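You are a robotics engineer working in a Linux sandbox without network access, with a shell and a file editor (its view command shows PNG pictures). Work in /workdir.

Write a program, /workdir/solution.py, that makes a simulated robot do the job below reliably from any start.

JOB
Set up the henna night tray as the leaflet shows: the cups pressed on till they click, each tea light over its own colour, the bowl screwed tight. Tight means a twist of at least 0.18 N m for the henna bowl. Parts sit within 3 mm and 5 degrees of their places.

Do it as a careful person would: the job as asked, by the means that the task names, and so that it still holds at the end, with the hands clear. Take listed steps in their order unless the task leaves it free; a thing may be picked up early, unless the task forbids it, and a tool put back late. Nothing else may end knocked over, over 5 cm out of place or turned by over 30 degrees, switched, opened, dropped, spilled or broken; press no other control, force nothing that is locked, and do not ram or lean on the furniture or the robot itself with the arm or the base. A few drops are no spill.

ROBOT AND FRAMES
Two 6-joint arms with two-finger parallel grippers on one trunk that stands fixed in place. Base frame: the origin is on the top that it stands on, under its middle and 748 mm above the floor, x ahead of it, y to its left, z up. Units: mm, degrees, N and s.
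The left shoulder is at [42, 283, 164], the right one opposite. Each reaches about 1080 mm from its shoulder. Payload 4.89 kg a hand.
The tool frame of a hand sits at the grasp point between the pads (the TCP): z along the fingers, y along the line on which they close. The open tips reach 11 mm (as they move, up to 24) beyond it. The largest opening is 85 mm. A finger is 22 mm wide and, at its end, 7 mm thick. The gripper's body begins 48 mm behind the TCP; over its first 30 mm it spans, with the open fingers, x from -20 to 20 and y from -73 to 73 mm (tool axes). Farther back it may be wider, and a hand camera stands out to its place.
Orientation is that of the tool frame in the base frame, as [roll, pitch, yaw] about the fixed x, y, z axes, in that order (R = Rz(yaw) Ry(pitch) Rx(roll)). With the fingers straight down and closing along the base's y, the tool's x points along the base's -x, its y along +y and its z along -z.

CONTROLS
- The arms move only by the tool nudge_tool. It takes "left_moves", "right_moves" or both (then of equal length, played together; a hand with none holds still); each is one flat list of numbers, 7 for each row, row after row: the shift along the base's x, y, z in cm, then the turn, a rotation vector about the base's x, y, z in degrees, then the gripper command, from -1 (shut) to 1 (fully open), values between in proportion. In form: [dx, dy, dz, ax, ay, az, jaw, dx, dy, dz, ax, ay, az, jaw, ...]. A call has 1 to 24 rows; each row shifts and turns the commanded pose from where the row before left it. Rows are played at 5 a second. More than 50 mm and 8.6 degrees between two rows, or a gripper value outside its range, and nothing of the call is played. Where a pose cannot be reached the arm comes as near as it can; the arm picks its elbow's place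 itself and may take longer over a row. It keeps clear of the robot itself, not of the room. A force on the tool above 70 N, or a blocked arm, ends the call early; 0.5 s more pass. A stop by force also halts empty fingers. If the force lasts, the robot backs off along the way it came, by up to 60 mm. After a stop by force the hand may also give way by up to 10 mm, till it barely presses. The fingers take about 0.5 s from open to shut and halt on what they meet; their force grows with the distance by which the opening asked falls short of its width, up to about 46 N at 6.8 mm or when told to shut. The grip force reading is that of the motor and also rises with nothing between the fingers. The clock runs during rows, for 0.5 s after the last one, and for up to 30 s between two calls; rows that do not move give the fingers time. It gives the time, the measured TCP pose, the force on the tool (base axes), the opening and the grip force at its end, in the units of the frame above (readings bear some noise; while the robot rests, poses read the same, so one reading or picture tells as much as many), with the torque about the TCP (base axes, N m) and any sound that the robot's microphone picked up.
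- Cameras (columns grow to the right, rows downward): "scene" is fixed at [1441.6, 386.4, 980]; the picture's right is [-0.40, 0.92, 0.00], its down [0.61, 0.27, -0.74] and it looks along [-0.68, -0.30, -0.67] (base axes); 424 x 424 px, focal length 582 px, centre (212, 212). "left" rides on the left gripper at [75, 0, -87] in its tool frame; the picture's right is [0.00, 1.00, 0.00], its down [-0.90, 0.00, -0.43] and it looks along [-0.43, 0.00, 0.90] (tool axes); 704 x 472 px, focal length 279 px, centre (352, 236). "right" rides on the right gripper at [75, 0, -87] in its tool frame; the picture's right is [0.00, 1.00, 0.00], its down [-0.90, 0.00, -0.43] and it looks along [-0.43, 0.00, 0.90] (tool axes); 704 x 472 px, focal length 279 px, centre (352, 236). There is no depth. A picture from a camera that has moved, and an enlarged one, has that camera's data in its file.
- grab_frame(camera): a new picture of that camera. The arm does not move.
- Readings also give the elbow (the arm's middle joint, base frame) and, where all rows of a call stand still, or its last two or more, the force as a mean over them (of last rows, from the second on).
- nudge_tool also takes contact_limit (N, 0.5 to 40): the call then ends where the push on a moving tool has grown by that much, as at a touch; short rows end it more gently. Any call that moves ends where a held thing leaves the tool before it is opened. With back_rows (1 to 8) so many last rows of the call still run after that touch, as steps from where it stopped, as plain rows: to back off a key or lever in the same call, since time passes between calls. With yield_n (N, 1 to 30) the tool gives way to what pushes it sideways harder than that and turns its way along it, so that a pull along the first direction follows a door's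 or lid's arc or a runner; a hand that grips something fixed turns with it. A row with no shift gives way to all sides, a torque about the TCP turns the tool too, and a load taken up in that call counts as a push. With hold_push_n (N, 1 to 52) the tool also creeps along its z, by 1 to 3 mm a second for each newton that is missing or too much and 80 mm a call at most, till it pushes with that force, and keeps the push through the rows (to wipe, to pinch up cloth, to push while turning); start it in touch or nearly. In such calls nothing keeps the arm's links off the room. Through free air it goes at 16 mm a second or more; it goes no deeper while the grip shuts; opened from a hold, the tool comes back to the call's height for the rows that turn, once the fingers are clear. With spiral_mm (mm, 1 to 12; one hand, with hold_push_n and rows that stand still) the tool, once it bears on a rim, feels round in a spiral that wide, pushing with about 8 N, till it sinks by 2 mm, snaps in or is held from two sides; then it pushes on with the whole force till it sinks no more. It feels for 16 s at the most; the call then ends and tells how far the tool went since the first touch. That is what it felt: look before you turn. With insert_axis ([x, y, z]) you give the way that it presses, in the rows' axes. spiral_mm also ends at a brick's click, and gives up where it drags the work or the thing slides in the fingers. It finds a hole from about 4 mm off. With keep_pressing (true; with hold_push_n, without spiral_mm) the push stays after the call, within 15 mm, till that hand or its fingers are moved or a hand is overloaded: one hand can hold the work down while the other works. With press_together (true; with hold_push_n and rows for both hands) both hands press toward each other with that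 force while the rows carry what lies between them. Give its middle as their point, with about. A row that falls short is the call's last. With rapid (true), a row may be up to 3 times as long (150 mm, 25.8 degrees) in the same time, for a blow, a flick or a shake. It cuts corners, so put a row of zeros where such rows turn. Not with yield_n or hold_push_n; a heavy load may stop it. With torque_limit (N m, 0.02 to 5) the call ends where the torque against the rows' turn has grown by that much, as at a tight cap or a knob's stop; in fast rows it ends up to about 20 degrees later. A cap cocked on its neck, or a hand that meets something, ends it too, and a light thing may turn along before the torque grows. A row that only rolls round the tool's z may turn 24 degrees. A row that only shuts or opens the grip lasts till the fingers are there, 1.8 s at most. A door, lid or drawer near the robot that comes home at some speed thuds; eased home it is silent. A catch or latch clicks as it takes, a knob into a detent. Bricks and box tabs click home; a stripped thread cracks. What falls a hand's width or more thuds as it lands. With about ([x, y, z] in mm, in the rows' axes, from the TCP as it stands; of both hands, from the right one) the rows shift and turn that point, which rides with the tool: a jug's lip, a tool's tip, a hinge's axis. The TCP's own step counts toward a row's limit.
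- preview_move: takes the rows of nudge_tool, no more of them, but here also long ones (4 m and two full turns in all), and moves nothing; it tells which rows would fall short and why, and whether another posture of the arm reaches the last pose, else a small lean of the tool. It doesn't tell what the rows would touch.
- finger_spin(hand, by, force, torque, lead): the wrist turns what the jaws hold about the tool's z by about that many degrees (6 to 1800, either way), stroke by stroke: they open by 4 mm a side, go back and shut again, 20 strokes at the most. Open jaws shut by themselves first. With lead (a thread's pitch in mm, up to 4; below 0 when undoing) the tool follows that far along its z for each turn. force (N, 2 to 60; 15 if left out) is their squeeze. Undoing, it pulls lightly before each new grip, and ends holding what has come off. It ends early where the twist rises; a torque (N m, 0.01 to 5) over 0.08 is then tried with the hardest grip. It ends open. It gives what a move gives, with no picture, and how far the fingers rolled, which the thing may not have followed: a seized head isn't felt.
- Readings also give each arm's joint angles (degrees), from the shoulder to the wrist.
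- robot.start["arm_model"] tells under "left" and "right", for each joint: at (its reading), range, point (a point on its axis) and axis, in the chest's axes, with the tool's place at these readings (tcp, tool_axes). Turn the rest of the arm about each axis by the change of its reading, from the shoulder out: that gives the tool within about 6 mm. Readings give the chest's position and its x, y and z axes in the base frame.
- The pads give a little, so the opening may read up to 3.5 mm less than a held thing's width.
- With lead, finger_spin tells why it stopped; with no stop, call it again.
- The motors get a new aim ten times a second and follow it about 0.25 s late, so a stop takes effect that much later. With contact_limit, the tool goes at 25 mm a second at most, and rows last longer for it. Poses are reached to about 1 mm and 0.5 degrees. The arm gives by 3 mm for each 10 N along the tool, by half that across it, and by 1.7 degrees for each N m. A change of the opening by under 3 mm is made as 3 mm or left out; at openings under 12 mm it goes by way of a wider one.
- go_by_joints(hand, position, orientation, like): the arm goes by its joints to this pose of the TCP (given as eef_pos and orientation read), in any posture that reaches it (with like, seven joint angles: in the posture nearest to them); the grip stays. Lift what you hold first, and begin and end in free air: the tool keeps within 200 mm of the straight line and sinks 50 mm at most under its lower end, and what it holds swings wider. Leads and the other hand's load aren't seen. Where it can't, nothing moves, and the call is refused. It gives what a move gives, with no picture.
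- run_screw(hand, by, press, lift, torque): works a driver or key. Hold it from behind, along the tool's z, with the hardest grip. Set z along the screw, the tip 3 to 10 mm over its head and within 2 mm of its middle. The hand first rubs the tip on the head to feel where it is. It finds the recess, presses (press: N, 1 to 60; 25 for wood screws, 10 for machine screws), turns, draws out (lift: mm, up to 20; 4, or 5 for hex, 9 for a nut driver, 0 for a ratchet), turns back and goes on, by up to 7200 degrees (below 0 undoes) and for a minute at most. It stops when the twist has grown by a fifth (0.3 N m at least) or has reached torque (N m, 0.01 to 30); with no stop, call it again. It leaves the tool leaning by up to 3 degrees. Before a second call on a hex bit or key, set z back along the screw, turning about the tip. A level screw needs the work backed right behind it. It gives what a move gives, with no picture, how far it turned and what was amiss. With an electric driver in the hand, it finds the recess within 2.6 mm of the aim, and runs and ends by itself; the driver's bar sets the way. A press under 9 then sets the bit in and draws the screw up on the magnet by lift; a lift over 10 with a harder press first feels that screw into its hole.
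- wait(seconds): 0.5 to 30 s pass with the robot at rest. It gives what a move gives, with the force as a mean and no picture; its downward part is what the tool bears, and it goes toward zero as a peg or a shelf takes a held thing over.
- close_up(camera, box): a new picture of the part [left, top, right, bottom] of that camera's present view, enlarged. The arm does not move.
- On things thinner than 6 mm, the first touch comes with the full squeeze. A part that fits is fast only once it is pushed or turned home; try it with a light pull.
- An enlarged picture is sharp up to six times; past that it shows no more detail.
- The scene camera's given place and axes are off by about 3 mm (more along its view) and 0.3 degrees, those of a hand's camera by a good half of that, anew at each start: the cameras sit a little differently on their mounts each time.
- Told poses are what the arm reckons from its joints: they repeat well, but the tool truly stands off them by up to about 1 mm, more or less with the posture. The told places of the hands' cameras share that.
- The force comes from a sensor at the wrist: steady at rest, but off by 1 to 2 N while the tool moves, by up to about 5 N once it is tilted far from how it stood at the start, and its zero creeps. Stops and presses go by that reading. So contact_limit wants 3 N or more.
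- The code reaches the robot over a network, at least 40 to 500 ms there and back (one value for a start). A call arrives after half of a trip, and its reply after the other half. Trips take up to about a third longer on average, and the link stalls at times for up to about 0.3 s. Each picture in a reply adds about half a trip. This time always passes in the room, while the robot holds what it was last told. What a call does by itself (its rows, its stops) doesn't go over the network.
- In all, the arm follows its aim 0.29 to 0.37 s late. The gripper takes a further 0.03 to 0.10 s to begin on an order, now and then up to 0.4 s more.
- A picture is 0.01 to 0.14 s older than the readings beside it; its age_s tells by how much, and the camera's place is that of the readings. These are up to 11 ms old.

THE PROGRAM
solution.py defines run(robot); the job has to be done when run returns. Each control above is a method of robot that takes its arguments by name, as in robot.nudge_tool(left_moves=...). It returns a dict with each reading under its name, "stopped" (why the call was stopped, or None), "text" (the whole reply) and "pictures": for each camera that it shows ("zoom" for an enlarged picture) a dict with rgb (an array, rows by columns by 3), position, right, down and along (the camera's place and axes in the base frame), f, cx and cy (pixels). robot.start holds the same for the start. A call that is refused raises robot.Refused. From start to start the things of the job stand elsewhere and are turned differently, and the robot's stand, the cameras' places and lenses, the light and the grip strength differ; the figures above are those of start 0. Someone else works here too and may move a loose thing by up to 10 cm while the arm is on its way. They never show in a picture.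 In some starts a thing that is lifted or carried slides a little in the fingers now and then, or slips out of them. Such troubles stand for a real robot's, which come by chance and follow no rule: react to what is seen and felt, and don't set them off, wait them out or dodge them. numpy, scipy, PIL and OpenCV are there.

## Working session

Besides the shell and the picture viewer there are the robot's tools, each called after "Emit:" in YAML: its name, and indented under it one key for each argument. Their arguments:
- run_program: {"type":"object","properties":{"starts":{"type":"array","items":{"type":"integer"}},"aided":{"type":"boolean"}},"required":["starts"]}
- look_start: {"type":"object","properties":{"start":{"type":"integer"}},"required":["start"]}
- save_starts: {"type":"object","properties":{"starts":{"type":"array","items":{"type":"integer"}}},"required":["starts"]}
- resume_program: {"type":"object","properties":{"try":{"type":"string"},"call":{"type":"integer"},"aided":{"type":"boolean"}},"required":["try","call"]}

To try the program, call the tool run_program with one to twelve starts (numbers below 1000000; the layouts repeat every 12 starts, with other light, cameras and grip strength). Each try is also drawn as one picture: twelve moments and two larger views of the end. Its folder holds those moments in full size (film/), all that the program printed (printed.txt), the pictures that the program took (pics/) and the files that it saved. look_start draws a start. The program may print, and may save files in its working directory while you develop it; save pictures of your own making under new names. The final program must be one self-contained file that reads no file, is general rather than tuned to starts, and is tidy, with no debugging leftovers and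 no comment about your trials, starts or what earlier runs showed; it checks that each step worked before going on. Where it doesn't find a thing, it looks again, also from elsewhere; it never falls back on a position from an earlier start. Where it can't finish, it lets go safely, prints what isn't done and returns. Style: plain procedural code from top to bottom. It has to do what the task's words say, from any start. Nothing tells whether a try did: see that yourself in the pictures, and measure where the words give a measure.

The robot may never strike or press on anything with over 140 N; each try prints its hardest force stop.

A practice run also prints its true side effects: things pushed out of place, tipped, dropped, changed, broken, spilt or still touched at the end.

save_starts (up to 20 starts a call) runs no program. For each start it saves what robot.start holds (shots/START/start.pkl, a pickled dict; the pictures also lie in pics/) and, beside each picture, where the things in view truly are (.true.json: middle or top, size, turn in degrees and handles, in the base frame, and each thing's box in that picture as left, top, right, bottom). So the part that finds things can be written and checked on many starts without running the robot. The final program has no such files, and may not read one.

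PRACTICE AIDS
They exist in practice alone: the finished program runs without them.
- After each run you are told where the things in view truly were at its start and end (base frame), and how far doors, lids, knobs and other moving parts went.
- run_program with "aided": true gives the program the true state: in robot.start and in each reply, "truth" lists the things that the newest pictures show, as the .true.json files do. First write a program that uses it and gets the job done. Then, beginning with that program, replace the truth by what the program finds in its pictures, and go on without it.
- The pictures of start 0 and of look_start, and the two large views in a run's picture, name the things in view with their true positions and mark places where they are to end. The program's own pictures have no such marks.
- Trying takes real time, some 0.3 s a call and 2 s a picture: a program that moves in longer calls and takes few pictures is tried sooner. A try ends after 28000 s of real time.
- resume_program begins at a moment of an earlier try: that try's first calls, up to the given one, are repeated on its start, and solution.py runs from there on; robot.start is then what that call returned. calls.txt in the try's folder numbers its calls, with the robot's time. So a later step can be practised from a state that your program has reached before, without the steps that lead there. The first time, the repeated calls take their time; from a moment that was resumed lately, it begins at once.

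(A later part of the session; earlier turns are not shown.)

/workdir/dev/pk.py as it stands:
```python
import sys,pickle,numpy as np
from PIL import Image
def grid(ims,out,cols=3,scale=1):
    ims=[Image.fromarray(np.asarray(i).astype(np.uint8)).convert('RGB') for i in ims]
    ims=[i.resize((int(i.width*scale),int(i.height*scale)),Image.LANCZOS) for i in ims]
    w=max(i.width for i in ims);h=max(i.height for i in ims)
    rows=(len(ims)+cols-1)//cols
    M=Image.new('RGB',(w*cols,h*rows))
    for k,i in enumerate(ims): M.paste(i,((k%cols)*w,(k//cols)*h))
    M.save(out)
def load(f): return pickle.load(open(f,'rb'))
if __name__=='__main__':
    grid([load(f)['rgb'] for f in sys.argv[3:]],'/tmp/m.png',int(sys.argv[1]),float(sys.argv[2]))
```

```bash
cd /workdir && cat src/80_handle.py src/82_leaflet.py src/85_assemble.py src/90_run.py
```

```text
# ---------------------------------------------------------------- picking up and putting down

# For each kind: its width where it is held, the height of the hold, how far the finger
# tips go past that, and the opening that is asked for.
HOLDS = {"cup": (48.5, 19, 6, 0), "light": (37.5, 11.5, 3.5, 35), "pillar": (34, 60, 9, 0),
         "carrier": (28, 12, 5.5, 0), "bowl": (55, 31, 7, 0), "lid": (15, 28, 4.5, 0), "cone": (23, 103, 8, 19.5)}
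PLAY = 18               # by this much the open fingers are wider than the part


def grip_for(kind, yaw, lean=0):
    """A part's pose in the tool's frame, when the tool leans from its axis about the line of closing."""
    width, height, depth, _ = HOLDS[kind]
    return np.linalg.inv(pointing_down((0, 0, height), yaw) @ turn(y=lean) @ shift(z=depth - tip_reach(width)))


def spare_room(room, hand, kind, pose, grip, rises=(0, 45)):
    """The least clearance of the hand at a part with this pose, shut and open, and above it."""
    tool, width = pose @ np.linalg.inv(grip), HOLDS[kind][0]
    spare = clearance(room, hand, tool, width)
    if spare < 0:
        return spare
    return min(spare, *(clearance(room, hand, shift(z=rise) @ tool, width + PLAY) for rise in rises))


def rooms_round(part):
    return {hand: surroundings(hand, part, rest_joints(OTHER[hand])) for hand in HANDS}


def strain(hand, tool):
    """A measure of how awkward this pose is for the arm."""
    pan, _, bend, _, _, roll = joints_for(hand, tool)
    return abs(bend - 100) / 30 + abs(pan - 20) / 90 + (roll / 170) ** 4 + abs(roll - joints_now(hand)[5]) / 400


def best_seat(room, hand, kind, place, grip):
    """The best turn of a place about its axis for a part in this grip: (cost, turned place)."""
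    options = [(np.inf, place)]
    for yaw in range(0, 360, 90 if kind == "carrier" else 15):
        pose = JOB["tray"] @ place @ turn(z=yaw)
        spare = spare_room(room, hand, kind, pose @ shift(z=4), grip, (0, ENTRY[kind] + 30))
        if spare > 0:
            tool = pose @ np.linalg.inv(grip)
            outward = unit((tool @ HAND_CAMERA - pose)[:2, 3]) @ unit((pose - JOB["tray"])[:2, 3])
            sight = {"cone": 8 * (1 - outward), "cup": outward ** 2, "light": outward ** 2}.get(kind, 0)
            options.append((strain(hand, tool) + 4 / (1 + spare) + sight, place @ turn(z=yaw)))
    return min(options, key=lambda option: option[0])


def grasps_for(part, most=135):
    """The hands, grips and leans with which a part can be taken, the best first."""
    kind, rooms = part["kind"], rooms_round(part)
    rises = (0, 45, 75) if shape_of(kind, part["pose"]) == "cone head" else (0, 45)
    for lean in range(0, most + 1, 12):
        options = []
        for hand, yaw, side in itertools.product(HANDS, range(0, 360, 15), (1, -1) if lean else (1,)):
            grip = grip_for(kind, yaw, side * lean)
            spare = spare_room(rooms[hand], hand, kind, part["pose"], grip, rises)
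            if spare > 0:
                tool = part["pose"] @ np.linalg.inv(grip)
                options.append((strain(hand, tool) + 8 / (1 + spare) + 5 * abs(tool[2, 1]) - tool[2, 0], hand, grip))
        for _, hand, grip in sorted(options, key=lambda option: option[0]):
            yield hand, grip, lean


def distinct(kind, grasps):
    """Of grasps that differ only by the turn of a round part, the first."""
    seen = set()
    for hand, grip, lean in grasps:
        if kind == "carrier" or (hand, lean, grip[0, 2] > 0.01) not in seen:
            seen.add((hand, lean, grip[0, 2] > 0.01))
            yield hand, grip, lean


def direct_grasp(part, place):
    """A hand and a grip with which the part can go straight to its place, or None."""
    kind, rooms = part["kind"], rooms_round(part)
    return next(((hand, grip) for hand, grip, _ in distinct(kind, grasps_for(part, 60 if kind == "cone" else 0))
                 if best_seat(rooms[hand], hand, kind, place, grip)[0] < np.inf), None)


def free_spots(part):
    """Spots on the mats with room for this part, the nearest first."""
    room = surroundings("left", part)
    reach = {"carrier": 67, "cone": 60}.get(part["kind"], MODELS[part["kind"]]["radius"])
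    spots = [apply(pose, spot + (0, 0, MAT / 2)) for pose, half_length, half_width, _, _ in JOB["mats"]
             for spot in square_grid(150, 12) if abs(spot[0]) < half_length - 35 and abs(spot[1]) < half_width - 35]
    probe = np.vstack([circle_edge(radius, 12, spacing=10)[:, :3] for radius in np.arange(reach + 6, 0, -14)])
    spots = [spot for spot in spots if block_gap(room, np.c_[spot + probe, np.full(len(probe), 11)]) > 0]
    return sorted(spots, key=lambda spot: apart(spot, part["pose"][:3, 3]))


def interim_pose(part, place, hand, grip, lean):
    """Where a part in this grip can be put down so that it is easier to take, or None."""
    kind, room, now = part["kind"], rooms_round(part)[hand], part["pose"]
    spots = free_spots(part)
    for tilt in (0, *(tilt for tilt in RESTING[kind] if 30 < tilt < min(tilt_of(now) + 10, 100))):
        for spot in spots[::1 + len(spots) // 40]:
            poses = [shift(*spot) @ turn(z=yaw) @ resting_pose(kind, tilt) @ turn(z=half - bearing(grip[1]))
                     for yaw in range(0, 360, 30) for half in ((90, -90) if tilt else (0,))]
            spares = [spare_room(room, hand, kind, pose, grip) for pose in poses]
            options = [(strain(hand, pose @ np.linalg.inv(grip)) + 4 / spare, pose)
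                       for pose, spare in zip(poses, spares) if spare > 0]
            for _, pose in sorted(options, key=lambda option: option[0])[:6 if tilt else 1]:
                part["pose"] = pose
                better = next(grasps_for(part, min(lean - 12, 48)), None) if tilt else direct_grasp(part, place)
                part["pose"] = now
                if better:
                    return pose
    return None


def choose_grasp(part, place):
    """A hand and a grip for the part, and a pose to put it down at first if that grip won't do."""
    direct = direct_grasp(part, place) or make_room(part) and direct_grasp(part, place)
    if direct:
        return *direct, None
    for hand, grip, lean in distinct(part["kind"], grasps_for(part)):
        interim = interim_pose(part, place, hand, grip, lean)
        if interim is not None:
            return hand, grip, interim
    raise Setback(f"the {part['kind']} cannot be taken where it lies")


def measure(part, hand):
    """Finds a loose part's pose anew from close by; gives how far that lies from the old one."""
    kind, before = part["kind"], part["pose"]
    shape = shape_of(kind, before)
    hold = apply(before, (0, 0, HOLDS[kind][1]))
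    view = look(hand, hold, {"carrier": 75, "cone": 90}.get(shape, 48))
    rough = [before] + [pose for _, pose in likely_poses(kind, [shift(-hold[0], -hold[1]) @ before], [view], hold, 45, part)[:3]]
    pose, borne = max((settle(kind, pose, [view]) for pose in rough if apart(pose[:3, 3], before[:3, 3]) < 22), key=lambda result: result[1])
    pose, borne = fit(shape, pose, [view], (2, 2, 1, 1, 1, 3), (1, 0.7, 0.5, 0.5))
    JOB["borne"] = borne
    if borne < 0.45 or part["colour"] and colour_share(kind, pose, [view], part["colour"]) < 0.2:
        forget(part)
        raise Setback(f"the {kind} is no longer where it was")
    part["pose"] = pose
    return np.linalg.norm(apply(pose, (0, 0, HOLDS[kind][1])) - hold)


def feel_to(hand, goal, force=5.0, step=5.0):
    """Moves the tool gently toward the goal; tells whether it touched something on the way."""
    stopped = glide(hand, goal, step, contact_limit=force)["stopped"]
    check_hold(hand)
    return bool(stopped)


def check_hold(hand):
    part = held_by(hand)
    if part and not -3.4 < reading(hand, "width") - HOLDS[part["kind"]][0] < 4 or part and reading(hand, "finger_force") < 8:
        part["pose"] = tool_pose(hand) @ part["grip"]
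        forget(part)
        raise Setback(f"the {part['kind']} is not in the fingers")


def pick(part, hand, grip):
    """Takes a part up, looking at it from above and again with the fingers round it."""
    kind = part["kind"]
    park(OTHER[hand])
    JOB["jaw"][hand] = HOLDS[kind][0] + PLAY
    for _ in range(3):
        travel(hand, shift(z=45) @ part["pose"] @ np.linalg.inv(grip))
        if measure(part, hand) < 4:
            break
    for _ in range(3):
        if feel_to(hand, part["pose"] @ np.linalg.inv(grip)):
            raise Setback(f"the fingers met something on their way to the {kind}")
        if measure(part, hand) < 1.2:
            break
    part.update(state="held", hand=hand, grip=np.linalg.inv(tool_pose(hand)) @ part["pose"])
    set_jaw(hand, HOLDS[kind][3])
    check_hold(hand)
    glide(hand, shift(z=72 if shape_of(kind, part["pose"]) == "cone head" else 14) @ JOB["aim"][hand], 12)
    check_hold(hand)


def let_go(hand, state, rise=40):
    """Opens the fingers and lifts them off the part."""
    part = held_by(hand)
    part.update(state=state, pose=tool_pose(hand) @ part["grip"])
    set_jaw(hand, HOLDS[part["kind"]][0] + PLAY)
    glide(hand, shift(z=rise) @ JOB["aim"][hand], 12)


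def measure_grip(part, view):
    """Finds anew how a held part sits in the fingers."""
    kind, tool = part["kind"], tool_pose(part["hand"])
    pose, best = tool @ part["grip"], (None, 0.0)
    hold = apply(pose, (0, 0, HOLDS[kind][1]))
    for slide, sink, swing in sorted(itertools.product((0, 3, -3, 6, -6), (0, 3, -3, 6), (0, 5, -5, 12, -12)), key=np.linalg.norm):
        start = nudged(pose, np.r_[tool[:3, :3] @ (slide, 0, sink), swing * tool[:3, 1]], hold)
        best = max(best, fit(kind, start, [view], (2, 2, 2, 2, 2, 3), (2, 1.5, 1, 0.7, 0.5, 0.5)), key=lambda result: result[1])
        if best[1] > 0.7:
            break
    JOB["borne"] = best[1]
    if best[1] < 0.4:
        raise Setback(f"the {kind} is not seen well in the fingers")
    part["grip"] = np.linalg.inv(tool) @ best[0]


def put_down(part, pose):
    """Sets a held part down on a mat."""
    hand = part["hand"]
    travel(hand, shift(z=25) @ pose @ np.linalg.inv(part["grip"]))
    if not feel_to(hand, shift(z=5) @ pose @ np.linalg.inv(part["grip"]), 4):
        feel_to(hand, shift(z=-6) @ pose @ np.linalg.inv(part["grip"]), 3, 1.5)
    let_go(hand, "loose")


def fetch(kind, colour, place):
    """Gets a part of this kind into a hand, in a grip in which it can go to its place."""
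    for _ in range(4):
        parts = [part for part in JOB["parts"] if part["kind"] == kind and colour in (None, part["colour"]) and part["state"] != "set"]
        if not parts:
            raise Setback(f"no {kind} was found")
        goal = (JOB["tray"] @ place)[:3, 3]
        part = min(parts, key=lambda part: (part["state"] != "held", apart(part["pose"][:3, 3], goal)))
        if part["state"] == "held":
            return part
        hand, grip, interim = choose_grasp(part, place)
        pick(part, hand, grip)
        if interim is None:
            return part
        put_down(part, interim)
    raise Setback(f"no good grip on the {kind} was found")


# ---------------------------------------------------------------- making room
# The leaflet may stand so close to a shoulder that the arm cannot reach its parts.

def leaflet_pinch(goal):
    """A hand and a tool pose in the leaflet's frame with which to carry it to the goal, or None."""
    start, options = JOB["leaflet"], []
    for hand in HANDS:
        rooms, parked = [], rest_joints(OTHER[hand])
        for pose in (goal, start):
            set_leaflet(pose)
            rooms.append((surroundings(hand, other_joints=parked), pose))
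        for aside, swing, half in itertools.product((0, -50, 50, -100, 100), range(-40, 41, 20), (0, 180)):
            pinch = (turn(x=LEAFLET_SLOPE) @ shift(aside, LEAFLET_HEIGHT - 22, -1) @ turn(z=swing)
                     @ turn(x=90) @ turn(z=half) @ shift(z=4 - tip_reach(0)))
            spare = min(clearance(room, hand, pose @ pinch @ shift(z=-back), 45) for room, pose in rooms for back in (0, 50))
            if spare > 2:
                options.append((strain(hand, start @ pinch) + 20 / spare + abs(aside) / 30 + abs(swing) / 40, hand, pinch))
    return min(options, key=lambda option: option[0])[1:] if options else None


def leaflet_places():
    """The free poses round the leaflet's own place, each with how far it is from there."""
    room = packed(things_on_table("leaflet"))
    sides = [line_edge((x, 0, 0), (x, LEAFLET_FOOT, 0), 8) for x in (-LEAFLET_WIDTH / 2, LEAFLET_WIDTH / 2)]
    border = np.vstack([leaflet_edges(0, 8), *sides, line_edge((-LEAFLET_WIDTH / 2, LEAFLET_FOOT, 0), (LEAFLET_WIDTH / 2, LEAFLET_FOOT, 0), 8)])
    robot = [MAST] + [arm_balls(hand, rest_joints(hand), 0)[1] for hand in HANDS]

    def gaps(pose):
        own = packed(leaflet_blocks(pose).values())
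        return np.r_[block_gaps(room, np.c_[apply(pose, border[:, :3]), np.zeros(len(border))]), [block_gap(own, rods) for rods in robot]]

    least = np.minimum(gaps(JOB["leaflet"]), 6) - 0.5
    middle = apply(JOB["leaflet home"], (0, LEAFLET_FOOT / 2, 0))
    for offset, yaw in itertools.product(square_grid(81, 6), range(-24, 25, 3)):
        pose = nudged(JOB["leaflet home"], np.r_[offset, 0, 0, yaw], middle)
        if np.linalg.norm(offset) < 80 and (gaps(pose) >= least).all():
            yield pose, np.linalg.norm(offset) + 1.5 * abs(yaw)


def slide_leaflet(goals):
    """Carries the leaflet, by its top edge, to the first goal that a hand can take it to."""
    for goal in goals[:12]:
        choice = leaflet_pinch(goal)
        if choice:
            break
    else:
        return False
    hand, pinch = choice
    park(OTHER[hand])
    JOB["jaw"][hand] = 45.0
    travel(hand, JOB["leaflet"] @ pinch @ shift(z=-50))
    if measure_leaflet(hand) > 8:
        raise Setback("the leaflet is no longer where it was")
    if feel_to(hand, JOB["leaflet"] @ pinch):
        raise Setback("the fingers met something on their way to the leaflet")
    set_jaw(hand, 0)
    glide(hand, shift(z=2) @ JOB["aim"][hand], 2)
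    feel_to(hand, shift(z=2) @ goal @ pinch, 6, 4)
    glide(hand, shift(z=-2) @ JOB["aim"][hand], 2)
    set_jaw(hand, 45)
    reached = tool_pose(hand) @ np.linalg.inv(pinch)
    set_leaflet(shift(*reached[:2, 3], JOB["table"]) @ turn(z=bearing(reached[:3, 0])))
    glide(hand, JOB["aim"][hand] @ shift(z=-50), 12)
    measure_leaflet(hand)
    return True


def measure_leaflet(hand):
    """Finds the leaflet's pose anew; gives how far that lies from the old one."""
    before, views = JOB["leaflet"], [look("scene", apply(JOB["leaflet"], (0, 75, 130)), 330), look(hand)]
    pose, borne = fit("leaflet", before, views, ON_TABLE, (8, 6, 4, 3, 2, 2))
    JOB["borne"] = borne
    if borne > 0.3:
        set_leaflet(pose)
    else:
        find_leaflet(views)
    return np.abs(apply(JOB["leaflet"] - before, MODELS["leaflet"]["edges"][:, :3])).max()


def make_room(part):
    """Slides the leaflet aside if that gives a better grasp of the part; tells whether it did."""
    def arm_at(part, grasp):
        hand, grip, _ = grasp
        first = joints_for(hand, part["pose"] @ np.linalg.inv(grip))
        last = joints_for(hand, pointing_down(apply(JOB["tray"], (0, 0, 100)), 180))
        swept = [arm_balls(hand, joints, 85)[1] for joints in np.linspace(first, first if last is None else last, 8)]
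        return np.vstack(swept + arm_balls(hand, first, 85)[2:5])

    def cost(pose):
        room = packed(leaflet_blocks(pose).values())
        gaps = np.array([block_gap(room, arm) for arm in wanted + later])
        leans = [grasp[2] + max(12 - spare, 0) for grasp, spare in zip(grasps, gaps) if spare > 3]
        return 3 * min(leans, default=np.inf) + 3 * np.clip(8 - gaps[len(wanted):], 0, 6).sum()

    leaflet, lean = JOB["leaflet"], next(grasps_for(part), (None, None, 108))[2]
    set_leaflet(shift(z=-1000))
    grasps = list(distinct(part["kind"], grasps_for(part, lean - 12)))
    wanted = [arm_at(part, grasp) for grasp in grasps]
    later = [arm_at(other, grasp) for other in JOB["parts"] if other["state"] == "loose"
             for grasp in itertools.islice(grasps_for(other, 0), 1)]
    set_leaflet(leaflet)
    options = [(cost(pose) + far, pose) for pose, far in leaflet_places()] if grasps else []
    return slide_leaflet([pose for price, pose in sorted(options, key=lambda option: option[0]) if price < np.inf])


def put_leaflet_back():
    if np.abs(difference(JOB["leaflet home"], JOB["leaflet"])).max() > 8:
        slide_leaflet([pose for pose, _ in sorted(leaflet_places(), key=lambda place: place[1])])


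# ---------------------------------------------------------------- putting the parts together

# How far above its place each kind of part first meets what takes it.
ENTRY = {"cup": 8, "light": 10, "pillar": 89, "carrier": 27, "bowl": 9, "lid": 6, "cone": 67}


def bodies_of(kind, pose):
    """A part as convex sets of points, for what it hides."""
    bodies = []
    for middle, half_length, half_width, rounding, half_height in BLOCKS[kind]:
        corners = np.array(list(itertools.product(*((-half, half) for half in (half_length, half_width, half_height)))))
        bodies.append(apply(pose @ middle, (corners[:, None] + circle_edge(rounding + 1, 0, spacing=8)[:, :3]).reshape(-1, 3)))
    return bodies


def pose_now(part):
    return tool_pose(part["hand"]) @ part["grip"] if part["state"] == "held" else part["pose"]


def bare(view):
    """The view less all parts."""
    return screened(view, [body for part in JOB["parts"] for body in bodies_of(part["kind"], pose_now(part))])


def measure_tray(view):
    """Finds the tray's pose anew, in this view or, if it has been moved, in wider ones."""
    pose, borne = fit("tray", JOB["tray"], [bare(view)], LEVEL)
    JOB["borne"] = borne
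    for camera in (view["camera"], "scene"):
        if borne < 0.5:
            wide = bare(look(camera, JOB["tray"][:3, 3], 250))
            pose, borne = fit_tray(wide, spot_tray(wide, JOB["tray"][:3, 3], 280)[0])
    if borne < 0.5:
        raise Setback("the tray is not seen well")
    set_tray(pose)


def over(part, place, rise):
    """The tool pose that holds the part this far above its place."""
    return JOB["tray"] @ place @ shift(z=rise) @ np.linalg.inv(part["grip"])


def offset_from(place, pose):
    """Where a pose lies as seen from a place on the tray."""
    return (np.linalg.inv(JOB["tray"] @ place) @ pose)[:3, 3]


def line_up(part, place):
    """Brings a held part right over its place, by pictures that show both; gives the place as turned."""
    kind, hand = part["kind"], part["hand"]
    cost, place = best_seat(surroundings(hand), hand, kind, place, part["grip"])
    if cost == np.inf:
        raise Setback(f"the {kind} cannot be set in this grip")
    travel(hand, over(part, place, ENTRY[kind] + 14))
    for _ in range(4):
        check_hold(hand)
        middle = (centre_of(kind, pose_now(part)) + apply(JOB["tray"], place[:3, 3] * (1, 1, 0))) / 2
        view = look(hand, middle, 60 if kind in ("cup", "light") else 100)
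        measure_tray(view)
        measure_grip(part, view)
        miss = offset_from(place, pose_now(part))
        if np.hypot(*miss[:2]) < 4:
            glide(hand, over(part, place, ENTRY[kind] + 4), 5)
            return place
        travel(hand, over(part, place, ENTRY[kind] + 14))
    raise Setback(f"the {kind} does not come to rest over its place")


def lower(part, place, force=5.0):
    """Lowers a held part till it bears on something; gives how far it then is above its place."""
    if not feel_to(part["hand"], over(part, place, 3), force, 4):
        feel_to(part["hand"], over(part, place, -4), force, 1.5)
    return offset_from(place, pose_now(part))[2]


def feel_round(part, place, force, width):
    """Pushes a held part down while feeling for its hole; gives the reply."""
    hand = part["hand"]
    reply = command("nudge_tool", **rows_for(hand, [JOB["aim"][hand]] * 3), hold_push_n=force, spiral_mm=width, insert_axis=[0, 0, -1])
    JOB["aim"][hand] = tool_pose(hand)
    check_hold(hand)
    return reply


def check_seat(part, place):
    """Looks whether a part that was let go sits at its place."""
    kind, hand = part["kind"], part["hand"]
    middle = (centre_of(kind, JOB["tray"] @ place) + apply(JOB["tray"], place[:3, 3] * (1, 1, 0))) / 2
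    view = look(hand, middle, 60 if kind in ("cup", "light") else 100)
    measure_tray(view)
    pose, borne = fit(kind, JOB["tray"] @ place, [view], (2, 2, 2, 2, 2, 3))
    log('SEAT', kind, offset_from(place, pose), tilt_of(pose), borne)
    part["pose"] = pose


def set_part(part, place):
    kind, hand = part["kind"], part["hand"]
    place = line_up(part, place)
    left = lower(part, place)
    log('LOWER', offset_from(place, pose_now(part)))
    if kind == "cup":
        feel_round(part, place, 48, 2)
    elif kind == "bowl":
        command("finger_spin", hand=hand, by=1800, force=25, torque=0.25, lead=1)
        JOB["aim"][hand] = tool_pose(hand)
    elif left > 3:
        feel_round(part, place, 8, 2)
    log('FINAL', offset_from(place, pose_now(part)))
    let_go(hand, "set")
    check_seat(part, place)


def steps():
    """The leaflet's steps: kind, colour and place on the tray."""
    return ([("cup", None, peg_place(k)) for k in range(4)]
            + [("light", ("pink", "green")[k % 2], peg_place(k) @ shift(z=CUP_FLOOR)) for k in range(4)]
            + [("pillar", None, np.eye(4)), ("carrier", None, shift(z=62)),
               ("bowl", None, shift(z=80)), ("lid", None, shift(z=114.5))]
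            + [("cone", None, turn(z=90 * k) @ shift(SOCKET_RING, 0, 1)) for k in range(4)])

def begin(robot):
    JOB.clear()
    JOB.update(robot=robot, reading=robot.start, parts=[], mats=[], fixtures={}, tray=np.eye(4),
               mount={camera: np.eye(4) for camera in ("scene", *HANDS)})
    JOB["aim"] = {hand: tool_pose(hand) for hand in HANDS}
    JOB["lenses"] = {camera: {**picture, "rgb": None, "size": picture["rgb"].shape[:2]}
                     for camera, picture in robot.start["pictures"].items()}
```

```bash
cd /workdir && cat dev/hooks.py dev/exp_main.py dev/vz.py; cat mk rs lg plan par py; ls runs
```

```text
# ======== dev hooks
import pickle as _pk, time as _time, sys as _sys, traceback as _tb
_D={'n':0,'v':0,'t0':_time.time(),'log':None}
np.set_printoptions(suppress=True,linewidth=200,precision=2)
def pp(pose): return '%s t%.1f/%.0f y%.1f'%(pose[:3,3].round(1).tolist(),tilt_of(pose),bearing(pose[:3,2]),bearing(pose[:3,0]))
def log(*a):
    if _D['log'] is None: _D['log']=open('log.txt','w',buffering=1)
    print('[%d v%d %.0fs r%.0f]'%(_D['n'],_D['v'],JOB.get('reading',{}).get('time_s',0),_time.time()-_D['t0']),*a,file=_D['log'])
def _short(x):
    if isinstance(x,np.ndarray): return pp(x) if x.shape==(4,4) else (str(x.round(2).tolist()) if x.size<9 else 'arr')
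    if isinstance(x,dict): return ('v%d'%x.get('id',-1) if 'rgb' in x else '<%s %s %s %s>'%(x['kind'],x.get('colour') or '',x.get('state'),pp(x['pose'])) if 'kind' in x else 'reply' if 'text' in x else '{'+', '.join(f'{k}:{_short(v)}' for k,v in list(x.items())[:8])+'}')
    if isinstance(x,(list,tuple)): return '('+', '.join(map(_short,x[:8]))+')'
    if isinstance(x,(float,np.floating)): return '%.2f'%x
    if callable(x): return x.__name__
    return str(x)
def _state(): return {k:v for k,v in JOB.items() if k not in('robot',)}
_command=command
def command(control,**kw):
    _D['n']+=1
    r=_command(control,**kw)
    if 'left_eef_pos' in r:
        h=kw.get('hand') or ('left' if 'left_moves' in kw else 'right' if 'right_moves' in kw else _D.get('h','left')); _D['h']=h
        extra=[l[:230] for l in r['text'].split('\n') if not l.startswith(('time_s','left_','right_','chest','left joints','right joints'))]
        extra=[l.replace('the force on the tool changed by as much as was asked','TOUCH').replace("; the commanded pose now lies on the row's line, as far along as the tool got",'') for l in extra]
        log('   .',control[:6],h[0],len(kw.get(h+'_moves',[]))//7,{k:v for k,v in kw.items() if 'moves' not in k and k!='hand'} or '',r[h+'_eef_pos'],r[h+'_orientation'],'F',r[h+'_contact_force'],'Mz',r[h+'_moment'][2],'w',r[h+'_width'],r[h+'_finger_force'],extra or '')
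    return r
_look=look
def look(*a,**kw):
    v=_look(*a,**kw); _D['v']+=1; v['id']=_D['v']
    d={k:x for k,x in v.items() if k not in('slopes','rgb','clear')}
    d['png']=cv2.imencode('.png',v['rgb'])[1]; d['cpng']=cv2.imencode('.png',v['clear'])[1]; d['job']=_state(); d['call']=_D['n']
    _pk.dump(d,open('v%03d.pk'%_D['v'],'wb'))
    return v
def _wrap(name):
    f=globals().get(name)
    if f is None: return
    def g(*a,**kw):
        if name in _ENTER: log('>',name,_short(a))
        try: r=f(*a,**kw)
        except Exception as e:
            if not getattr(e,'_logged',0): log('!!',name,repr(e), '' if isinstance(e,Setback) else _tb.format_exc()); e._logged=1
            raise
        if r is not None or name not in _ENTER: log('=',name,_short(a),'->',_short(r),('borne %.2f'%JOB.pop('borne') if 'borne' in JOB else ''),pp(JOB['tray']) if name=='measure_tray' else pp(a[0]['grip']) if name=='measure_grip' else '')
        return r
    g.__name__=name
    globals()[name]=g
_ENTER='make_room put_leaflet_back put_down set_part line_up recover calibrate_hand overlook pick set_aside mount_part press_cup screw_bowl seek let_go put_back'.split()
for _n in _ENTER+'spot_tray fit_tray calibrate travel_ choose_grasp measure measure_grip measure_tray seat_error take_stock measure_leaflet is_seated'.split(): _wrap(_n)

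def checkpoint(name):
    _pk.dump((_state(),_D['n'],_D['v']),open('ck_%s.pk'%name,'wb')); log('CHECKPOINT',name,'call',_D['n'])
def restore(robot,path):
    st,_D['n'],_D['v']=_pk.loads(path); JOB.update(st); JOB['robot']=robot
def run(robot):
    try:
        if 'CK' in globals(): restore(robot,CK); todo=steps()[FROM:TO]
        else:
            begin(robot); get_bearings(); survey(); todo=steps()
            for p in JOB['parts']: log(_short(p),p['merit'])
            command('wait',seconds=0.5); checkpoint('0')
        for i,(kind,colour,place) in enumerate(todo,globals().get('FROM',0)):
            for attempt in range(4):
                try:
                    seek(kind); part=fetch(kind,colour,place); set_part(part,place); break
                except Setback as e:
                    print(i,e)
                    if attempt==3: raise
            command('wait',seconds=0.5); checkpoint(str(i+1))
    except Exception as e:
        log(_tb.format_exc()); print(repr(e))
import sys,glob,pickle,types
import numpy as np, cv2
from pk import grid,load
np.set_printoptions(suppress=True,linewidth=200,precision=2)
exec(compile(''.join(open(f).read() for f in sorted(glob.glob('/workdir/src/*.py'))),'all','exec'),globals())
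def draw(view,kind,pose,im=None,reach=.8):
    im=np.ascontiguousarray(view['rgb']).copy() if im is None else im
    P,N,g,px,_=match_edges(view,kind,pose,reach)
    for q,gg in zip(project(view,P),g):
        cv2.circle(im,tuple((q*16).round().astype(int).tolist()),20,(0,255,255) if abs(gg)<.3+.6*px else (255,255,255),-1,cv2.LINE_AA,4)
    return im
def pp(pose): return '%s tilt %.1f az %.0f yaw %.1f'%(pose[:3,3].round(2),tilt_of(pose),bearing(pose[:3,2]),bearing(pose[:3,0]))
def resid(kind,pose,views):
    out={}
    for v in views:
        P,N,g,px,_=match_edges(v,kind,pose,1.0); L=apply(np.linalg.inv(pose),P); n=N@pose[:3,:3]
        for l,nn,gg in zip(L,n,g):
            r=np.hypot(*l[:2])
            if np.isfinite(gg): out.setdefault((round(r,1),round(l[2],1)),[]).append((nn[:2]@l[:2]/r,nn[2],gg))
    for k,v in out.items():
        v=np.array(v)
        if len(v)>12:
            w=np.ones(len(v))
            for i in range(8):
                s=np.linalg.lstsq(np.r_[v[:,:2]*w[:,None],np.eye(2)*.3],np.r_[v[:,2]*w,0,0],rcond=None)[0]; e=v[:,:2]@s-v[:,2]; w=1/(1+(e/.15)**2)**.5
            print('   ',tuple(map(float,k)),len(v),'dr,dz',s,'res %.2f'%np.median(abs(e)))
def rundir(run): return sorted(glob.glob('/workdir/runs/%03d_start%s'%(run if isinstance(run,tuple) else (run,'*'))))[0]
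def lv(run,n,job=True):
    d=load('%s/v%03d.pk'%(rundir(run),n))
    d['rgb']=cv2.imdecode(d['png'],-1); d['clear']=cv2.imdecode(d['cpng'],-1); d['slopes']=slopes(d['rgb'])
    if job: JOB.update(d['job'])
    return d
def nviews(run): return len(glob.glob(rundir(run)+'/v*.pk'))
KN={'candle cup':'cup','tea light':'light','turned pillar':'pillar','cone carrier':'carrier','henna bowl':'bowl','domed lid':'lid','bridal henna cone':'cone','henna tray':'tray'}
def truth(run):
    t=load(rundir(run)+'/truth.pk')
    return t
def crop(view,centre,rad,things=(),size=360):
    c=project(view,centre); d=(centre-view['eye'][:3,3])@view['eye'][:3,2]; h=rad*view['f']/max(d,1); k=size/2/h
    M=np.array([[k,0,size/2-k*c[0]],[0,k,size/2-k*c[1]]])
    im=cv2.warpAffine(view['rgb'],M,(size,size),flags=cv2.INTER_CUBIC); cl=cv2.warpAffine(view['clear'],M,(size,size),flags=cv2.INTER_NEAREST)
    im[cl==0]=im[cl==0]//2+np.uint8([0,0,90])
    for kind,pose in things:
        P,N,g,px,_=match_edges(view,kind,pose,.8)
        for q,gg in zip(project(view,P)*k+M[:,2],g):
            cv2.circle(im,tuple((q*16).round().astype(int).tolist()),16,(0,255,255) if abs(gg)<.3+.6*px else (255,255,255),-1,cv2.LINE_AA,4)
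    return im
M15={'right':shift(-.27,-.59,-2.3)@turn(-.09,.12,-.17),'left':shift(.73,.17,1.2)@turn(-.04,.16,-.11)}
def oldview(f,cam):
    p=load(f); told=told_place(p); rgb=np.ascontiguousarray(p['rgb'])
    return {'rgb':rgb,'slopes':slopes(rgb),'eye':told@M15[cam],'f':p['f'],'middle':np.array([p['cx'],p['cy']])-.5,'clear':np.ones(rgb.shape[:2],np.uint8),'p':p}
def why(room,hand,pose,width):
    j=joints_for(hand,pose)
    if j is None: return (-100,'ik')
    column,upper,fore,wrist,palm,fingers=arm_balls(hand,j,width); trunk=np.vstack([column,upper]); whole=np.vstack([upper,fore,wrist,palm,fingers])
    return min((round(float(v),1),k) for k,v in dict(wt=gap(wrist,trunk)-34,pt=gap(palm,trunk)-30,ft=gap(fingers,trunk)-20,pf=gap(palm,fore)-10,oth=gap(whole,room['other'])-30,mast=gap(whole,MAST)-8,up=block_gap(room,upper)-6,fore=block_gap(room,fore)-6,wr=block_gap(room,wrist)-6,palm=block_gap(room,palm)-6,fing=block_gap(room,fingers)-1).items())
#!/bin/bash
cd /workdir; cat src/*.py "$@" > solution.py; python3 -c "import ast;ast.parse(open('solution.py').read())" && python3 -c "import solution" && wc -l solution.py
#!/bin/bash
# rs RUN START CKNAME FROM TO [extra files]  -> builds a resuming solution
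cd /workdir; d=$(ls -d runs/$(printf %03d $1)_start$2*); python3 - <<P
import pickle
b=open('$d/ck_$3.pk','rb').read(); open('/tmp/ck.py','w').write('CK=%r\nFROM=$4\nTO=$5\n'%b); print('$d call',pickle.loads(b)[1])
P
shift 5; ./mk dev/hooks.py dev/exp_main.py /tmp/ck.py "$@"
#!/bin/bash
# lg RUN START FROMCALL TOCALL
f=$(ls -d /workdir/runs/$(printf %03d $1)_start$2*)/log.txt
awk -v a=$3 -v b=$4 '{n=substr($1,2)+0} !/^\[/{n=m} {m=n} n>=a&&n<=b' $f | sed -E 's/ [0-9]+s r[0-9]+\]/]/; s/   \. nudge_//; s/contact_limit/cl/; s/, /,/g; s/stopped in row/row/; s/\(<([a-z]+) +[a-z]* ?(held|loose)[^>]*>/(\1/' | tr -d "'" | cut -c1-${5:-260}
./par dev/t_plan.py | sed -E 's/ (cu|li|pi|ca|bo|co):([lr])( |$)/ \2\3/g; s/ (cu|li|pi|ca|bo|co):([lr])( |$)/\2\3/g'
#!/bin/bash
cd /workdir; (./py $1 0 1 14 4 5 6 > /tmp/a.txt 2>&1 &  ./py $1 7 8 21 10 11 15 > /tmp/b.txt 2>&1; wait); cat /tmp/a.txt /tmp/b.txt | cut -c1-400
#!/bin/bash
cd /workdir; rm -f /tmp/m.png; PYTHONPATH=$PYTHONPATH:/workdir/dev:/workdir OMP_NUM_THREADS=1 exec python3 "$@"
002_start11
004_start15
005_start15
006_start8
007_start15
008_start0
008_start1
008_start10
008_start11
008_start14
008_start21
008_start4
008_start5
008_start6
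008_start7
008_start8
009_start1
010_start15
011_start15
```

```bash
cd /workdir && ./lg 11 15 90 145 330; ls runs/011_start15 | head -50; cat shots/15/pics/*scene*.true.json 2>/dev/null | head -c 6000
```

```text
[90 v34]  r 20  [414.4,94.7,54.4] [179.6,-0.2,-135.8] F [0.4,0.4,-0.1] Mz 0.02 w 48.0 41.7 
[91 v35] = measure_tray (v35) -> None borne 0.65 [483.9,23.6,-0.8] t0.0/37 y-90.4
[91 v35] = measure_grip (cup,v35) -> None borne 0.91 [0.3,-0.3,34.1] t179.8/76 y-179.9
[92 v35]  r 2  [415.6,93.3,45.1] [179.6,-0.2,-135.3] F [0.2,0.0,0.1] Mz 0.02 w 48.0 41.7 
[92 v35] = line_up (cup,[-69.3,-69.3,0.0] t0.0/0 y0.0) -> [-69.3,-69.3,0.0] t0.0/0 y135.0  
[93 v35]  r 3 {cl: 5.0} [415.6,93.4,36.2] [180.0,0.1,-135.3] F [0.3,0.7,0.4] Mz 0.03 w 48.0 42.2 
[94 v35]  r 5 {cl: 5.0} [415.6,93.5,34.1] [180.0,0.1,-135.3] F [0.0,0.6,0.9] Mz 0.02 w 48.0 41.6 [row 5 (right hand): TOUCH]
[95 v35]  r 6 {hold_push_n: 10} [416.0,93.8,33.9] [180.0,0.2,-135.3] F [-0.7,-0.4,9.4] Mz 0.03 w 48.0 41.5 
[95 v35] [ 0.74 -0.56  0.62] [stopped,text,time_s,truth,pictures]
[96 v35]  r 6 {hold_push_n: 20} [415.8,94.0,33.0] [-180.0,0.3,-135.3] F [-2.1,-1.9,20.4] Mz 0.03 w 48.0 41.6 
[96 v35] [ 0.79 -0.27 -0.28] [stopped,text,time_s,truth,pictures]
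[97 v35]  r 6 {hold_push_n: 30} [416.8,94.8,24.9] [179.5,0.4,-135.1] F [-1.3,-1.4,25.2] Mz 0.11 w 47.3 38.1 
[97 v35] [ 2.13 -0.11 -8.38] [stopped,text,time_s,truth,pictures]
[98 v35]  r 6 {hold_push_n: 40} [417.0,94.8,24.6] [178.9,0.3,-134.9] F [-4.2,-5.5,39.2] Mz 0.23 w 47.3 38.1 
[98 v35] [ 2.21  0.11 -8.68] [stopped,text,time_s,truth,pictures]
[99 v35]  r 6 {hold_push_n: 50} [416.8,94.6,24.3] [178.5,0.3,-134.9] F [-5.6,-8.5,48.8] Mz 0.24 w 47.3 37.7 
[99 v35] [ 1.92  0.34 -8.98] [stopped,text,time_s,truth,pictures]
[99 v35] > let_go (right,set)
[100 v35]  r 1  [417.2,94.3,25.0] [178.8,0.3,-135.0] F [1.0,-0.8,1.1] Mz 0.0 w 66.7 0.0 
[101 v35]  r 4  [414.6,93.5,42.2] [179.8,0.3,-135.5] F [-0.3,0.6,-0.5] Mz 0.0 w 66.7 0.0 
[103 v37] = spot_tray (v37,[483.93,23.58,-0.83],280) -> ([479.9,31.6,-0.8] t0.0/0 y-90.4,0.37) borne 0.09 
[103 v37] = fit_tray (v37,[479.9,31.6,-0.8] t0.0/0 y-90.4) -> ([480.3,28.2,-0.9] t0.0/-67 y-90.4,0.86)  
[103 v37] = measure_tray (v36) -> None  [480.3,28.2,-0.9] t0.0/-67 y-90.4
[103 v37] SEAT cup [0.23 0.39 0.96] 0.03547321705395203 0.9441340782122905
[104 v37]    . wait r 0 {seconds: 0.5} [414.8,93.5,42.3] [179.8,0.3,-135.5] F [-0.2,0.1,-0.2] Mz -0.01 w 66.7 0.1 
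[104 v37] CHECKPOINT 3 call 104
[104 v37] > seek (cup)
[104 v37] = choose_grasp (cup,[69.3,-69.3,0.0] t0.0/0 y0.0) -> (right,[0.0,-0.0,34.0] t180.0/90 y165.0,None)  
[104 v37] > pick (cup,right,[0.0,-0.0,34.0] t180.0/90 y165.0)
[105 v37]  r 17  [481.5,-370.4,80.9] [-179.7,-0.2,165.1] F [-0.2,0.6,0.5] Mz 0.02 w 66.7 0.0 
[106 v38] = measure (cup,right) -> 0.69 borne 0.95 
[107 v38]  r 10 {cl: 5.0} [481.7,-371.3,36.4] [-179.8,-0.1,165.1] F [-0.2,0.2,0.6] Mz 0.01 w 66.7 0.1 
[108 v39] = measure (cup,right) -> 0.44 borne 0.95 
[109 v39]  r 1  [481.6,-371.3,36.6] [-179.8,-0.2,165.1] F [-0.2,0.0,0.5] Mz 0.01 w 47.3 41.3 
[110 v39]  r 2  [481.1,-371.4,50.6] [-179.8,-0.2,165.1] F [0.3,0.4,-0.3] Mz 0.0 w 47.3 42.0 
[110 v39] > line_up (cup,[69.3,-69.3,0.0] t0.0/0 y0.0)
[111 v39]  r 17  [411.0,-42.8,56.2] [179.8,-0.1,134.9] F [0.1,0.5,-0.4] Mz 0.0 w 47.3 41.6 
[112 v40] = measure_tray (v40) -> None borne 0.62 [480.3,28.3,-0.9] t0.0/-66 y-90.5
[112 v40] = measure_grip (cup,v40) -> None borne 0.87 [1.2,-0.1,35.1] t179.8/-43 y165.1
[113 v40]  r 2  [411.9,-41.9,46.6] [-179.6,-0.1,134.4] F [-0.3,0.1,0.2] Mz 0.01 w 47.3 41.0 
[113 v40] = line_up (cup,[69.3,-69.3,0.0] t0.0/0 y0.0) -> [69.3,-69.3,0.0] t0.0/0 y60.0  
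[114 v40]  r 3 {cl: 5.0} [411.9,-41.8,37.3] [-179.7,-0.2,134.4] F [0.1,0.8,-0.2] Mz 0.02 w 47.3 41.9 
[115 v40]  r 5 {cl: 5.0} [411.8,-41.3,35.0] [-179.7,-0.1,134.4] F [-0.3,0.5,1.7] Mz 0.02 w 47.3 41.3 [row 5 (right hand): TOUCH]
[116 v40]  r 6 {hold_push_n: 10} [411.9,-41.2,34.9] [-179.7,-0.1,134.4] F [-2.3,-0.6,8.8] Mz 0.02 w 47.3 42.0 
[116 v40] [0.37 0.19 0.68] [stopped,text,time_s,truth,pictures]
[117 v40]  r 6 {hold_push_n: 20} [411.6,-41.7,33.8] [-180.0,-0.2,134.5] F [-4.5,-2.7,19.2] Mz 0.04 w 47.3 41.7 [heard: snap]
[117 v40] [ 0.35 -0.2  -0.42] [stopped,text,time_s,heard,truth,pictures]
[118 v40]  r 6 {hold_push_n: 30} [411.6,-41.3,33.1] [179.8,-0.1,134.6] F [-6.5,-4.3,28.6] Mz 0.08 w 47.3 41.2 
[118 v40] [ 0.24  0.24 -1.12] [stopped,text,time_s,truth,pictures]
[119 v40]  r 6 {hold_push_n: 40} [411.7,-41.5,24.9] [-179.7,-0.1,134.7] F [-8.2,-5.1,37.9] Mz 0.03 w 46.3 40.0 
[119 v40] [ 0.34 -0.18 -9.32] [stopped,text,time_s,truth,pictures]
[120 v40]  r 6 {hold_push_n: 50} [411.9,-41.4,24.6] [-179.1,-0.1,134.7] F [-10.7,-5.7,50.2] Mz 0.07 w 46.3 39.5 
[120 v40] [ 0.37 -0.34 -9.62] [stopped,text,time_s,truth,pictures]
[120 v40] > let_go (right,set)
[121 v40]  r 1  [412.0,-41.3,24.9] [-179.1,-0.1,134.7] F [0.8,1.5,2.5] Mz 0.01 w 66.7 0.0 
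[122 v40]  r 4  [411.4,-42.0,45.3] [179.9,-0.5,134.7] F [0.2,0.3,-0.3] Mz 0.01 w 66.5 0.0 
[124 v42] = spot_tray (v42,[480.27,28.26,-0.86],280) -> ([476.3,21.3,-0.9] t0.0/0 y-90.5,0.33) borne 0.13 
[124 v42] = fit_tray (v42,[476.3,21.3,-0.9] t0.0/0 y-90.5) -> ([476.6,23.7,-1.1] t0.0/78 y-90.5,0.85)  
[124 v42] = measure_tray (v41) -> None  [476.6,23.7,-1.1] t0.0/78 y-90.5
[124 v42] SEAT cup [-0.1  -0.28 -0.17] 0.07225120681962732 0.9325842696629213
[125 v42]    . wait r 0 {seconds: 0.5} [411.3,-42.0,45.3] [179.9,-0.5,134.7] F [0.3,0.5,-0.1] Mz 0.01 w 66.5 0.2 
[125 v42] CHECKPOINT 4 call 125
[125 v42] > seek (light)
[125 v42] = choose_grasp (light,[69.3,69.3,14.5] t0.0/0 y0.0) -> (right,[-0.0,-0.0,30.6] t180.0/90 y105.0,None)  
[125 v42] > pick (light,right,[-0.0,-0.0,30.6] t180.0/90 y105.0)
[126 v42]  r 12  [534.9,-250.9,77.9] [-180.0,0.1,104.8] F [0.3,0.7,0.4] Mz 0.01 w 55.7 0.1 
[127 v43] = measure (light,right) -> 2.49 borne 0.98 
[128 v43]  r 10 {cl: 5.0} [534.6,-251.6,31.1] [-180.0,-0.5,104.9] F [0.0,0.2,0.5] Mz 0.01 w 55.7 0.0 
[129 v44] = measure (light,right) -> 1.07 borne 0.96 
[130 v44]  r 1  [534.7,-251.6,31.5] [179.9,-0.6,104.9] F [0.0,0.0,0.6] Mz 0.01 w 37.7 11.0 
[131 v44]  r 2  [534.6,-251.7,45.2] [179.9,-0.6,104.9] F [0.7,0.3,-0.5] Mz 0.01 w 37.7 10.6 
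[131 v44] > set_part (light,[69.3,69.3,14.5] t0.0/0 y0.0)
[131 v44] > line_up (light,[69.3,69.3,14.5] t0.0/0 y0.0)
[132 v44]  r 19  [544.6,-47.1,67.9] [-179.8,0.7,-135.5] F [0.0,0.0,-0.1] Mz 0.03 w 37.7 10.6 
[133 v45] = measure_tray (v45) -> None borne 0.64 [476.8,23.6,-0.9] t0.0/80 y-90.5
[133 v45] = measure_grip (light,v45) -> None borne 0.97 [-0.1,-0.2,29.7] t178.8/165 y104.8
[134 v45]  r 3  [544.8,-47.0,57.5] [179.7,1.3,-135.5] F [0.0,0.2,0.1] Mz 0.01 w 37.7 10.5 
[134 v45] = line_up (light,[69.3,69.3,14.5] t0.0/0 y0.0) -> [69.3,69.3,14.5] t0.0/0 y-150.0  
[135 v45]  r 3 {cl: 5.0} [544.5,-47.1,46.7] [179.8,1.2,-135.5] F [0.3,0.5,0.8] Mz 0.02 w 37.7 12.9 
[136 v45]  r 5 {cl: 5.0} [544.6,-47.1,46.7] [179.8,1.2,-135.5] F [0.5,0.3,1.2] Mz 0.02 w 37.7 19.7 [row 3 (right hand): TOUCH]
[136 v45] LOWER [-0.24  0.42  3.41]
[137 v45]  r 3 {hold_push_n: 8,spiral_mm: 2,insert_axis: [0,0,-1]} [544.1,-46.6,46.5] [-180.0,1.2,-136.7] F [2.3,-3.3,7.0] Mz 0.03 w 37.7 19.3 [the right tool went since the first touch: [-0.6,0.5,0.0]]
[137 v45] FINAL [0.32 0.58 3.21]
[137 v45] > let_go (right,set)
[138 v45]  r 1  [544.3,-46.6,46.5] [-180.0,1.2,-136.7] F [-0.1,0.2,0.2] Mz 0.03 w 55.2 0.1 
[139 v45]  r 4  [542.3,-45.7,83.5] [180.0,1.2,-135.7] F [-0.2,0.8,0.1] Mz 0.01 w 55.2 0.0 
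[140 v46] = measure_tray (v46) -> None borne 0.88 [477.0,23.6,-0.9] t0.0/82 y-90.5
[140 v46] SEAT light [ 0.49 -0.21  0.22] 1.2144349359475792 0.7745098039215687
[141 v46]    . wait r 0 {seconds: 0.5} [542.4,-45.7,83.2] [180.0,1.2,-135.7] F [0.2,0.7,0.1] Mz 0.0 w 55.2 0.2 
[141 v46] CHECKPOINT 5 call 141
[141 v46] > seek (light)
[141 v46] = choose_grasp (light,[-69.3,69.3,14.5] t0.0/0 y0.0) -> (left,[0.0,-0.0,30.6] t180.0/90 y135.0,None)  
[141 v46] > pick (light,left,[0.0,-0.0,30.6] t180.0/90 y135.0)
[142 v46]  r 20  [163.7,-239.0,708.6] [179.6,-0.1,-160.1] F [0.3,0.6,-0.2] Mz 0.01 w 55.2 0.0 
[143 v46]  l 23  [459.9,-181.5,76.4] [-180.0,-0.1,135.0] F [-0.4,-0.6,0.7] Mz 0.0 w 55.9 0.0 
[144 v47] = measure (light,left) -> 3.60 borne 0.97 
[145 v47]  l 10 {cl: 5.0} [459.9,-181.5,29.1] [-179.5,-0.7,135.0] F [0.6,-0.6,1.4] Mz -0.01 w 55.9 0.1 
calls.txt
ck_3.pk
ck_4.pk
ck_5.pk
ck_6.pk
film
film.png
log.txt
pics
printed.txt
solution.py
v028.pk
v029.pk
v030.pk
v031.pk
v032.pk
v033.pk
v034.pk
v035.pk
v036.pk
v037.pk
v038.pk
v039.pk
v040.pk
v041.pk
v042.pk
v043.pk
v044.pk
v045.pk
v046.pk
v047.pk
v048.pk
v049.pk
v050.pk
v051.pk
v052.pk
v053.pk
v054.pk
v055.pk
v056.pk
v057.pk
v058.pk
v059.pk
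v060.pk
v061.pk
v062.pk
v063.pk
v064.pk
v065.pk
v066.pk
{"time_s": 0.0, "things": [{"name": "henna tray", "centre": [484.0, 24.0, 40.0], "size": [272.0, 272.0, 94.0], "yaw": 90.0, "tilt": 0, "foot_top_z": [-7.0, 87.0], "box": [190, 187, 282, 253]}, {"name": "turned pillar", "centre": [479.0, 399.0, 32.0], "size": [34.0, 34.0, 62.0], "yaw": 88.0, "tilt": 0, "foot_top_z": [1.0, 63.0], "box": [346, 267, 367, 293]}, {"name": "cone carrier", "centre": [545.0, 281.0, 10.0], "size": [133.0, 133.0, 18.0], "yaw": 118.0, "tilt": 0, "foot_top_z": [1.0, 19.0], "box": [272, 257, 325, 299]}, {"name": "domed lid", "centre": [583.0, -172.0, 20.0], "size": [57.0, 57.0, 38.0], "yaw": -76.0, "tilt": 0, "foot_top_z": [1.0, 39.0], "box": [158, 195, 177, 210]}, {"name": "bridal henna cone", "centre": [394.0, 247.0, 61.0], "size": [23.0, 23.0, 120.0], "yaw": 88.0, "tilt": 0, "foot_top_z": [1.0, 121.0], "box": [316, 206, 330, 239]}, {"name": "tea light", "centre": [535.0, -251.0, 9.0], "size": [38.0, 38.0, 16.0], "yaw": -89.0, "tilt": 0, "foot_top_z": [1.0, 17.0], "box": [156, 179, 168, 190]}, {"name": "bridal henna cone", "centre": [396.0, 297.0, 61.0], "size": [23.0, 23.0, 120.0], "yaw": 88.0, "tilt": 0, "foot_top_z": [1.0, 121.0], "box": [332, 215, 347, 248]}, {"name": "tea light", "centre": [603.0, -357.0, 9.0], "size": [38.0, 38.0, 16.0], "yaw": 46.0, "tilt": 0, "foot_top_z": [1.0, 17.0], "box": [119, 176, 131, 186]}, {"name": "bridal henna cone", "centre": [397.0, 347.0, 61.0], "size": [23.0, 23.0, 120.0], "yaw": 88.0, "tilt": 0, "foot_top_z": [1.0, 121.0], "box": [348, 225, 365, 258]}, {"name": "tea light", "centre": [592.0, -280.0, 9.0], "size": [38.0, 38.0, 16.0], "yaw": -33.0, "tilt": 0, "foot_top_z": [1.0, 17.0], "box": [136, 184, 149, 195]}, {"name": "bridal henna cone", "centre": [399.0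, 397.0, 61.0], "size": [23.0, 23.0, 120.0], "yaw": 88.0, "tilt": 0, "foot_top_z": [1.0, 121.0], "box": [365, 235, 385, 269]}, {"name": "tea light", "centre": [459.0, -182.0, 9.0], "size": [38.0, 38.0, 16.0], "yaw": 88.0, "tilt": 0, "foot_top_z": [1.0, 17.0], "box": [187, 178, 199, 189]}, {"name": "henna bowl", "centre": [604.0, 389.0, 21.0], "size": [55.0, 55.0, 40.0], "yaw": -2.0, "tilt": 0, "foot_top_z": [1.0, 41.0], "box": [314, 298, 341, 325]}, {"name": "candle cup", "centre": [376.0, -335.0, 13.0], "size": [48.0, 48.0, 24.0], "yaw": -2.0, "tilt": 0, "foot_top_z": [1.0, 25.0], "box": [172, 147, 186, 159]}, {"name": "candle cup", "centre": [364.0, -259.0, 13.0], "size": [48.0, 48.0, 24.0], "yaw": -120.0, "tilt": 0, "foot_top_z": [1.0, 25.0], "box": [189, 154, 203, 166]}, {"name": "candle cup", "centre": [341.0, -183.0, 13.0], "size": [48.0, 48.0, 24.0], "yaw": 84.0, "tilt": 0, "foot_top_z": [1.0, 25.0], "box": [209, 160, 223, 172]}]}
```

View /workdir/start0/pics/000_scene.png

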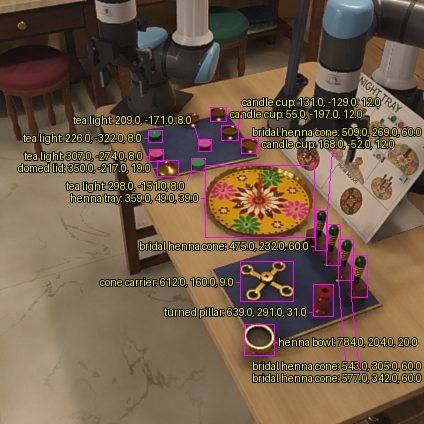

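```bash
cd /workdir && tail -32 runs/011_start15/solution.py | cut -c1-220 | grep -v "^CK="; sed -n 95,102p runs/011_start15/calls.txt | cut -c1-400; cat dev/exp_leaf.py; ls pics | head -20
```

```text
def checkpoint(name):
    _pk.dump((_state(),_D['n'],_D['v']),open('ck_%s.pk'%name,'wb')); log('CHECKPOINT',name,'call',_D['n'])
def restore(robot,path):
    st,_D['n'],_D['v']=_pk.loads(path); JOB.update(st); JOB['robot']=robot
def run(robot):
    try:
        if 'CK' in globals(): restore(robot,CK); todo=steps()[FROM:TO]
        else:
            begin(robot); get_bearings(); survey(); todo=steps()
            for p in JOB['parts']: log(_short(p),p['merit'])
            command('wait',seconds=0.5); checkpoint('0')
        for i,(kind,colour,place) in enumerate(todo,globals().get('FROM',0)):
            for attempt in range(4):
                try:
                    seek(kind); part=fetch(kind,colour,place); set_part(part,place); break
                except Setback as e:
                    print(i,e)
                    if attempt==3: raise
            command('wait',seconds=0.5); checkpoint(str(i+1))
    except Exception as e:
        log(_tb.format_exc()); print(repr(e))
FROM=2
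TO=12
_sp=set_part
def set_part(part,place):
    if part['kind']!='cup': return _sp(part,place)
    hand=part['hand']; place=line_up(part,place); lower(part,place)
    for f in (10,20,30,40,50):
        r=command('nudge_tool',**rows_for(hand,[JOB['aim'][hand]]*6),hold_push_n=f); JOB['aim'][hand]=tool_pose(hand)
        log(offset_from(place,pose_now(part)),[k for k in r if not k.startswith(('left','right','chest'))])
    let_go(hand,'set'); check_seat(part,place)
95 252.3 s nudge_tool
96 254.3 s nudge_tool
97 256.2 s nudge_tool
98 258.1 s nudge_tool
99 260.1 s nudge_tool
100 262.1 s nudge_tool
101 263.6 s nudge_tool
102 263.6 s close_up
def run(robot):
    begin(robot); JOB['jaw']=dict.fromkeys(HANDS,85.)
    glide('left',pointing_down((520,260,260),180),30)
    for y in range(280,520,20):
        r=glide('left',pointing_down((520+(y-260)/3,y,260-(y-260)*0.6),180),8)
        log(y,joints_now('left'))
        if y%80==0 or r['stopped']: look('scene',np.array([130,300,220.]),200)
        if r['stopped']: break
    look('scene',np.array([130,300,220.]),200)
```

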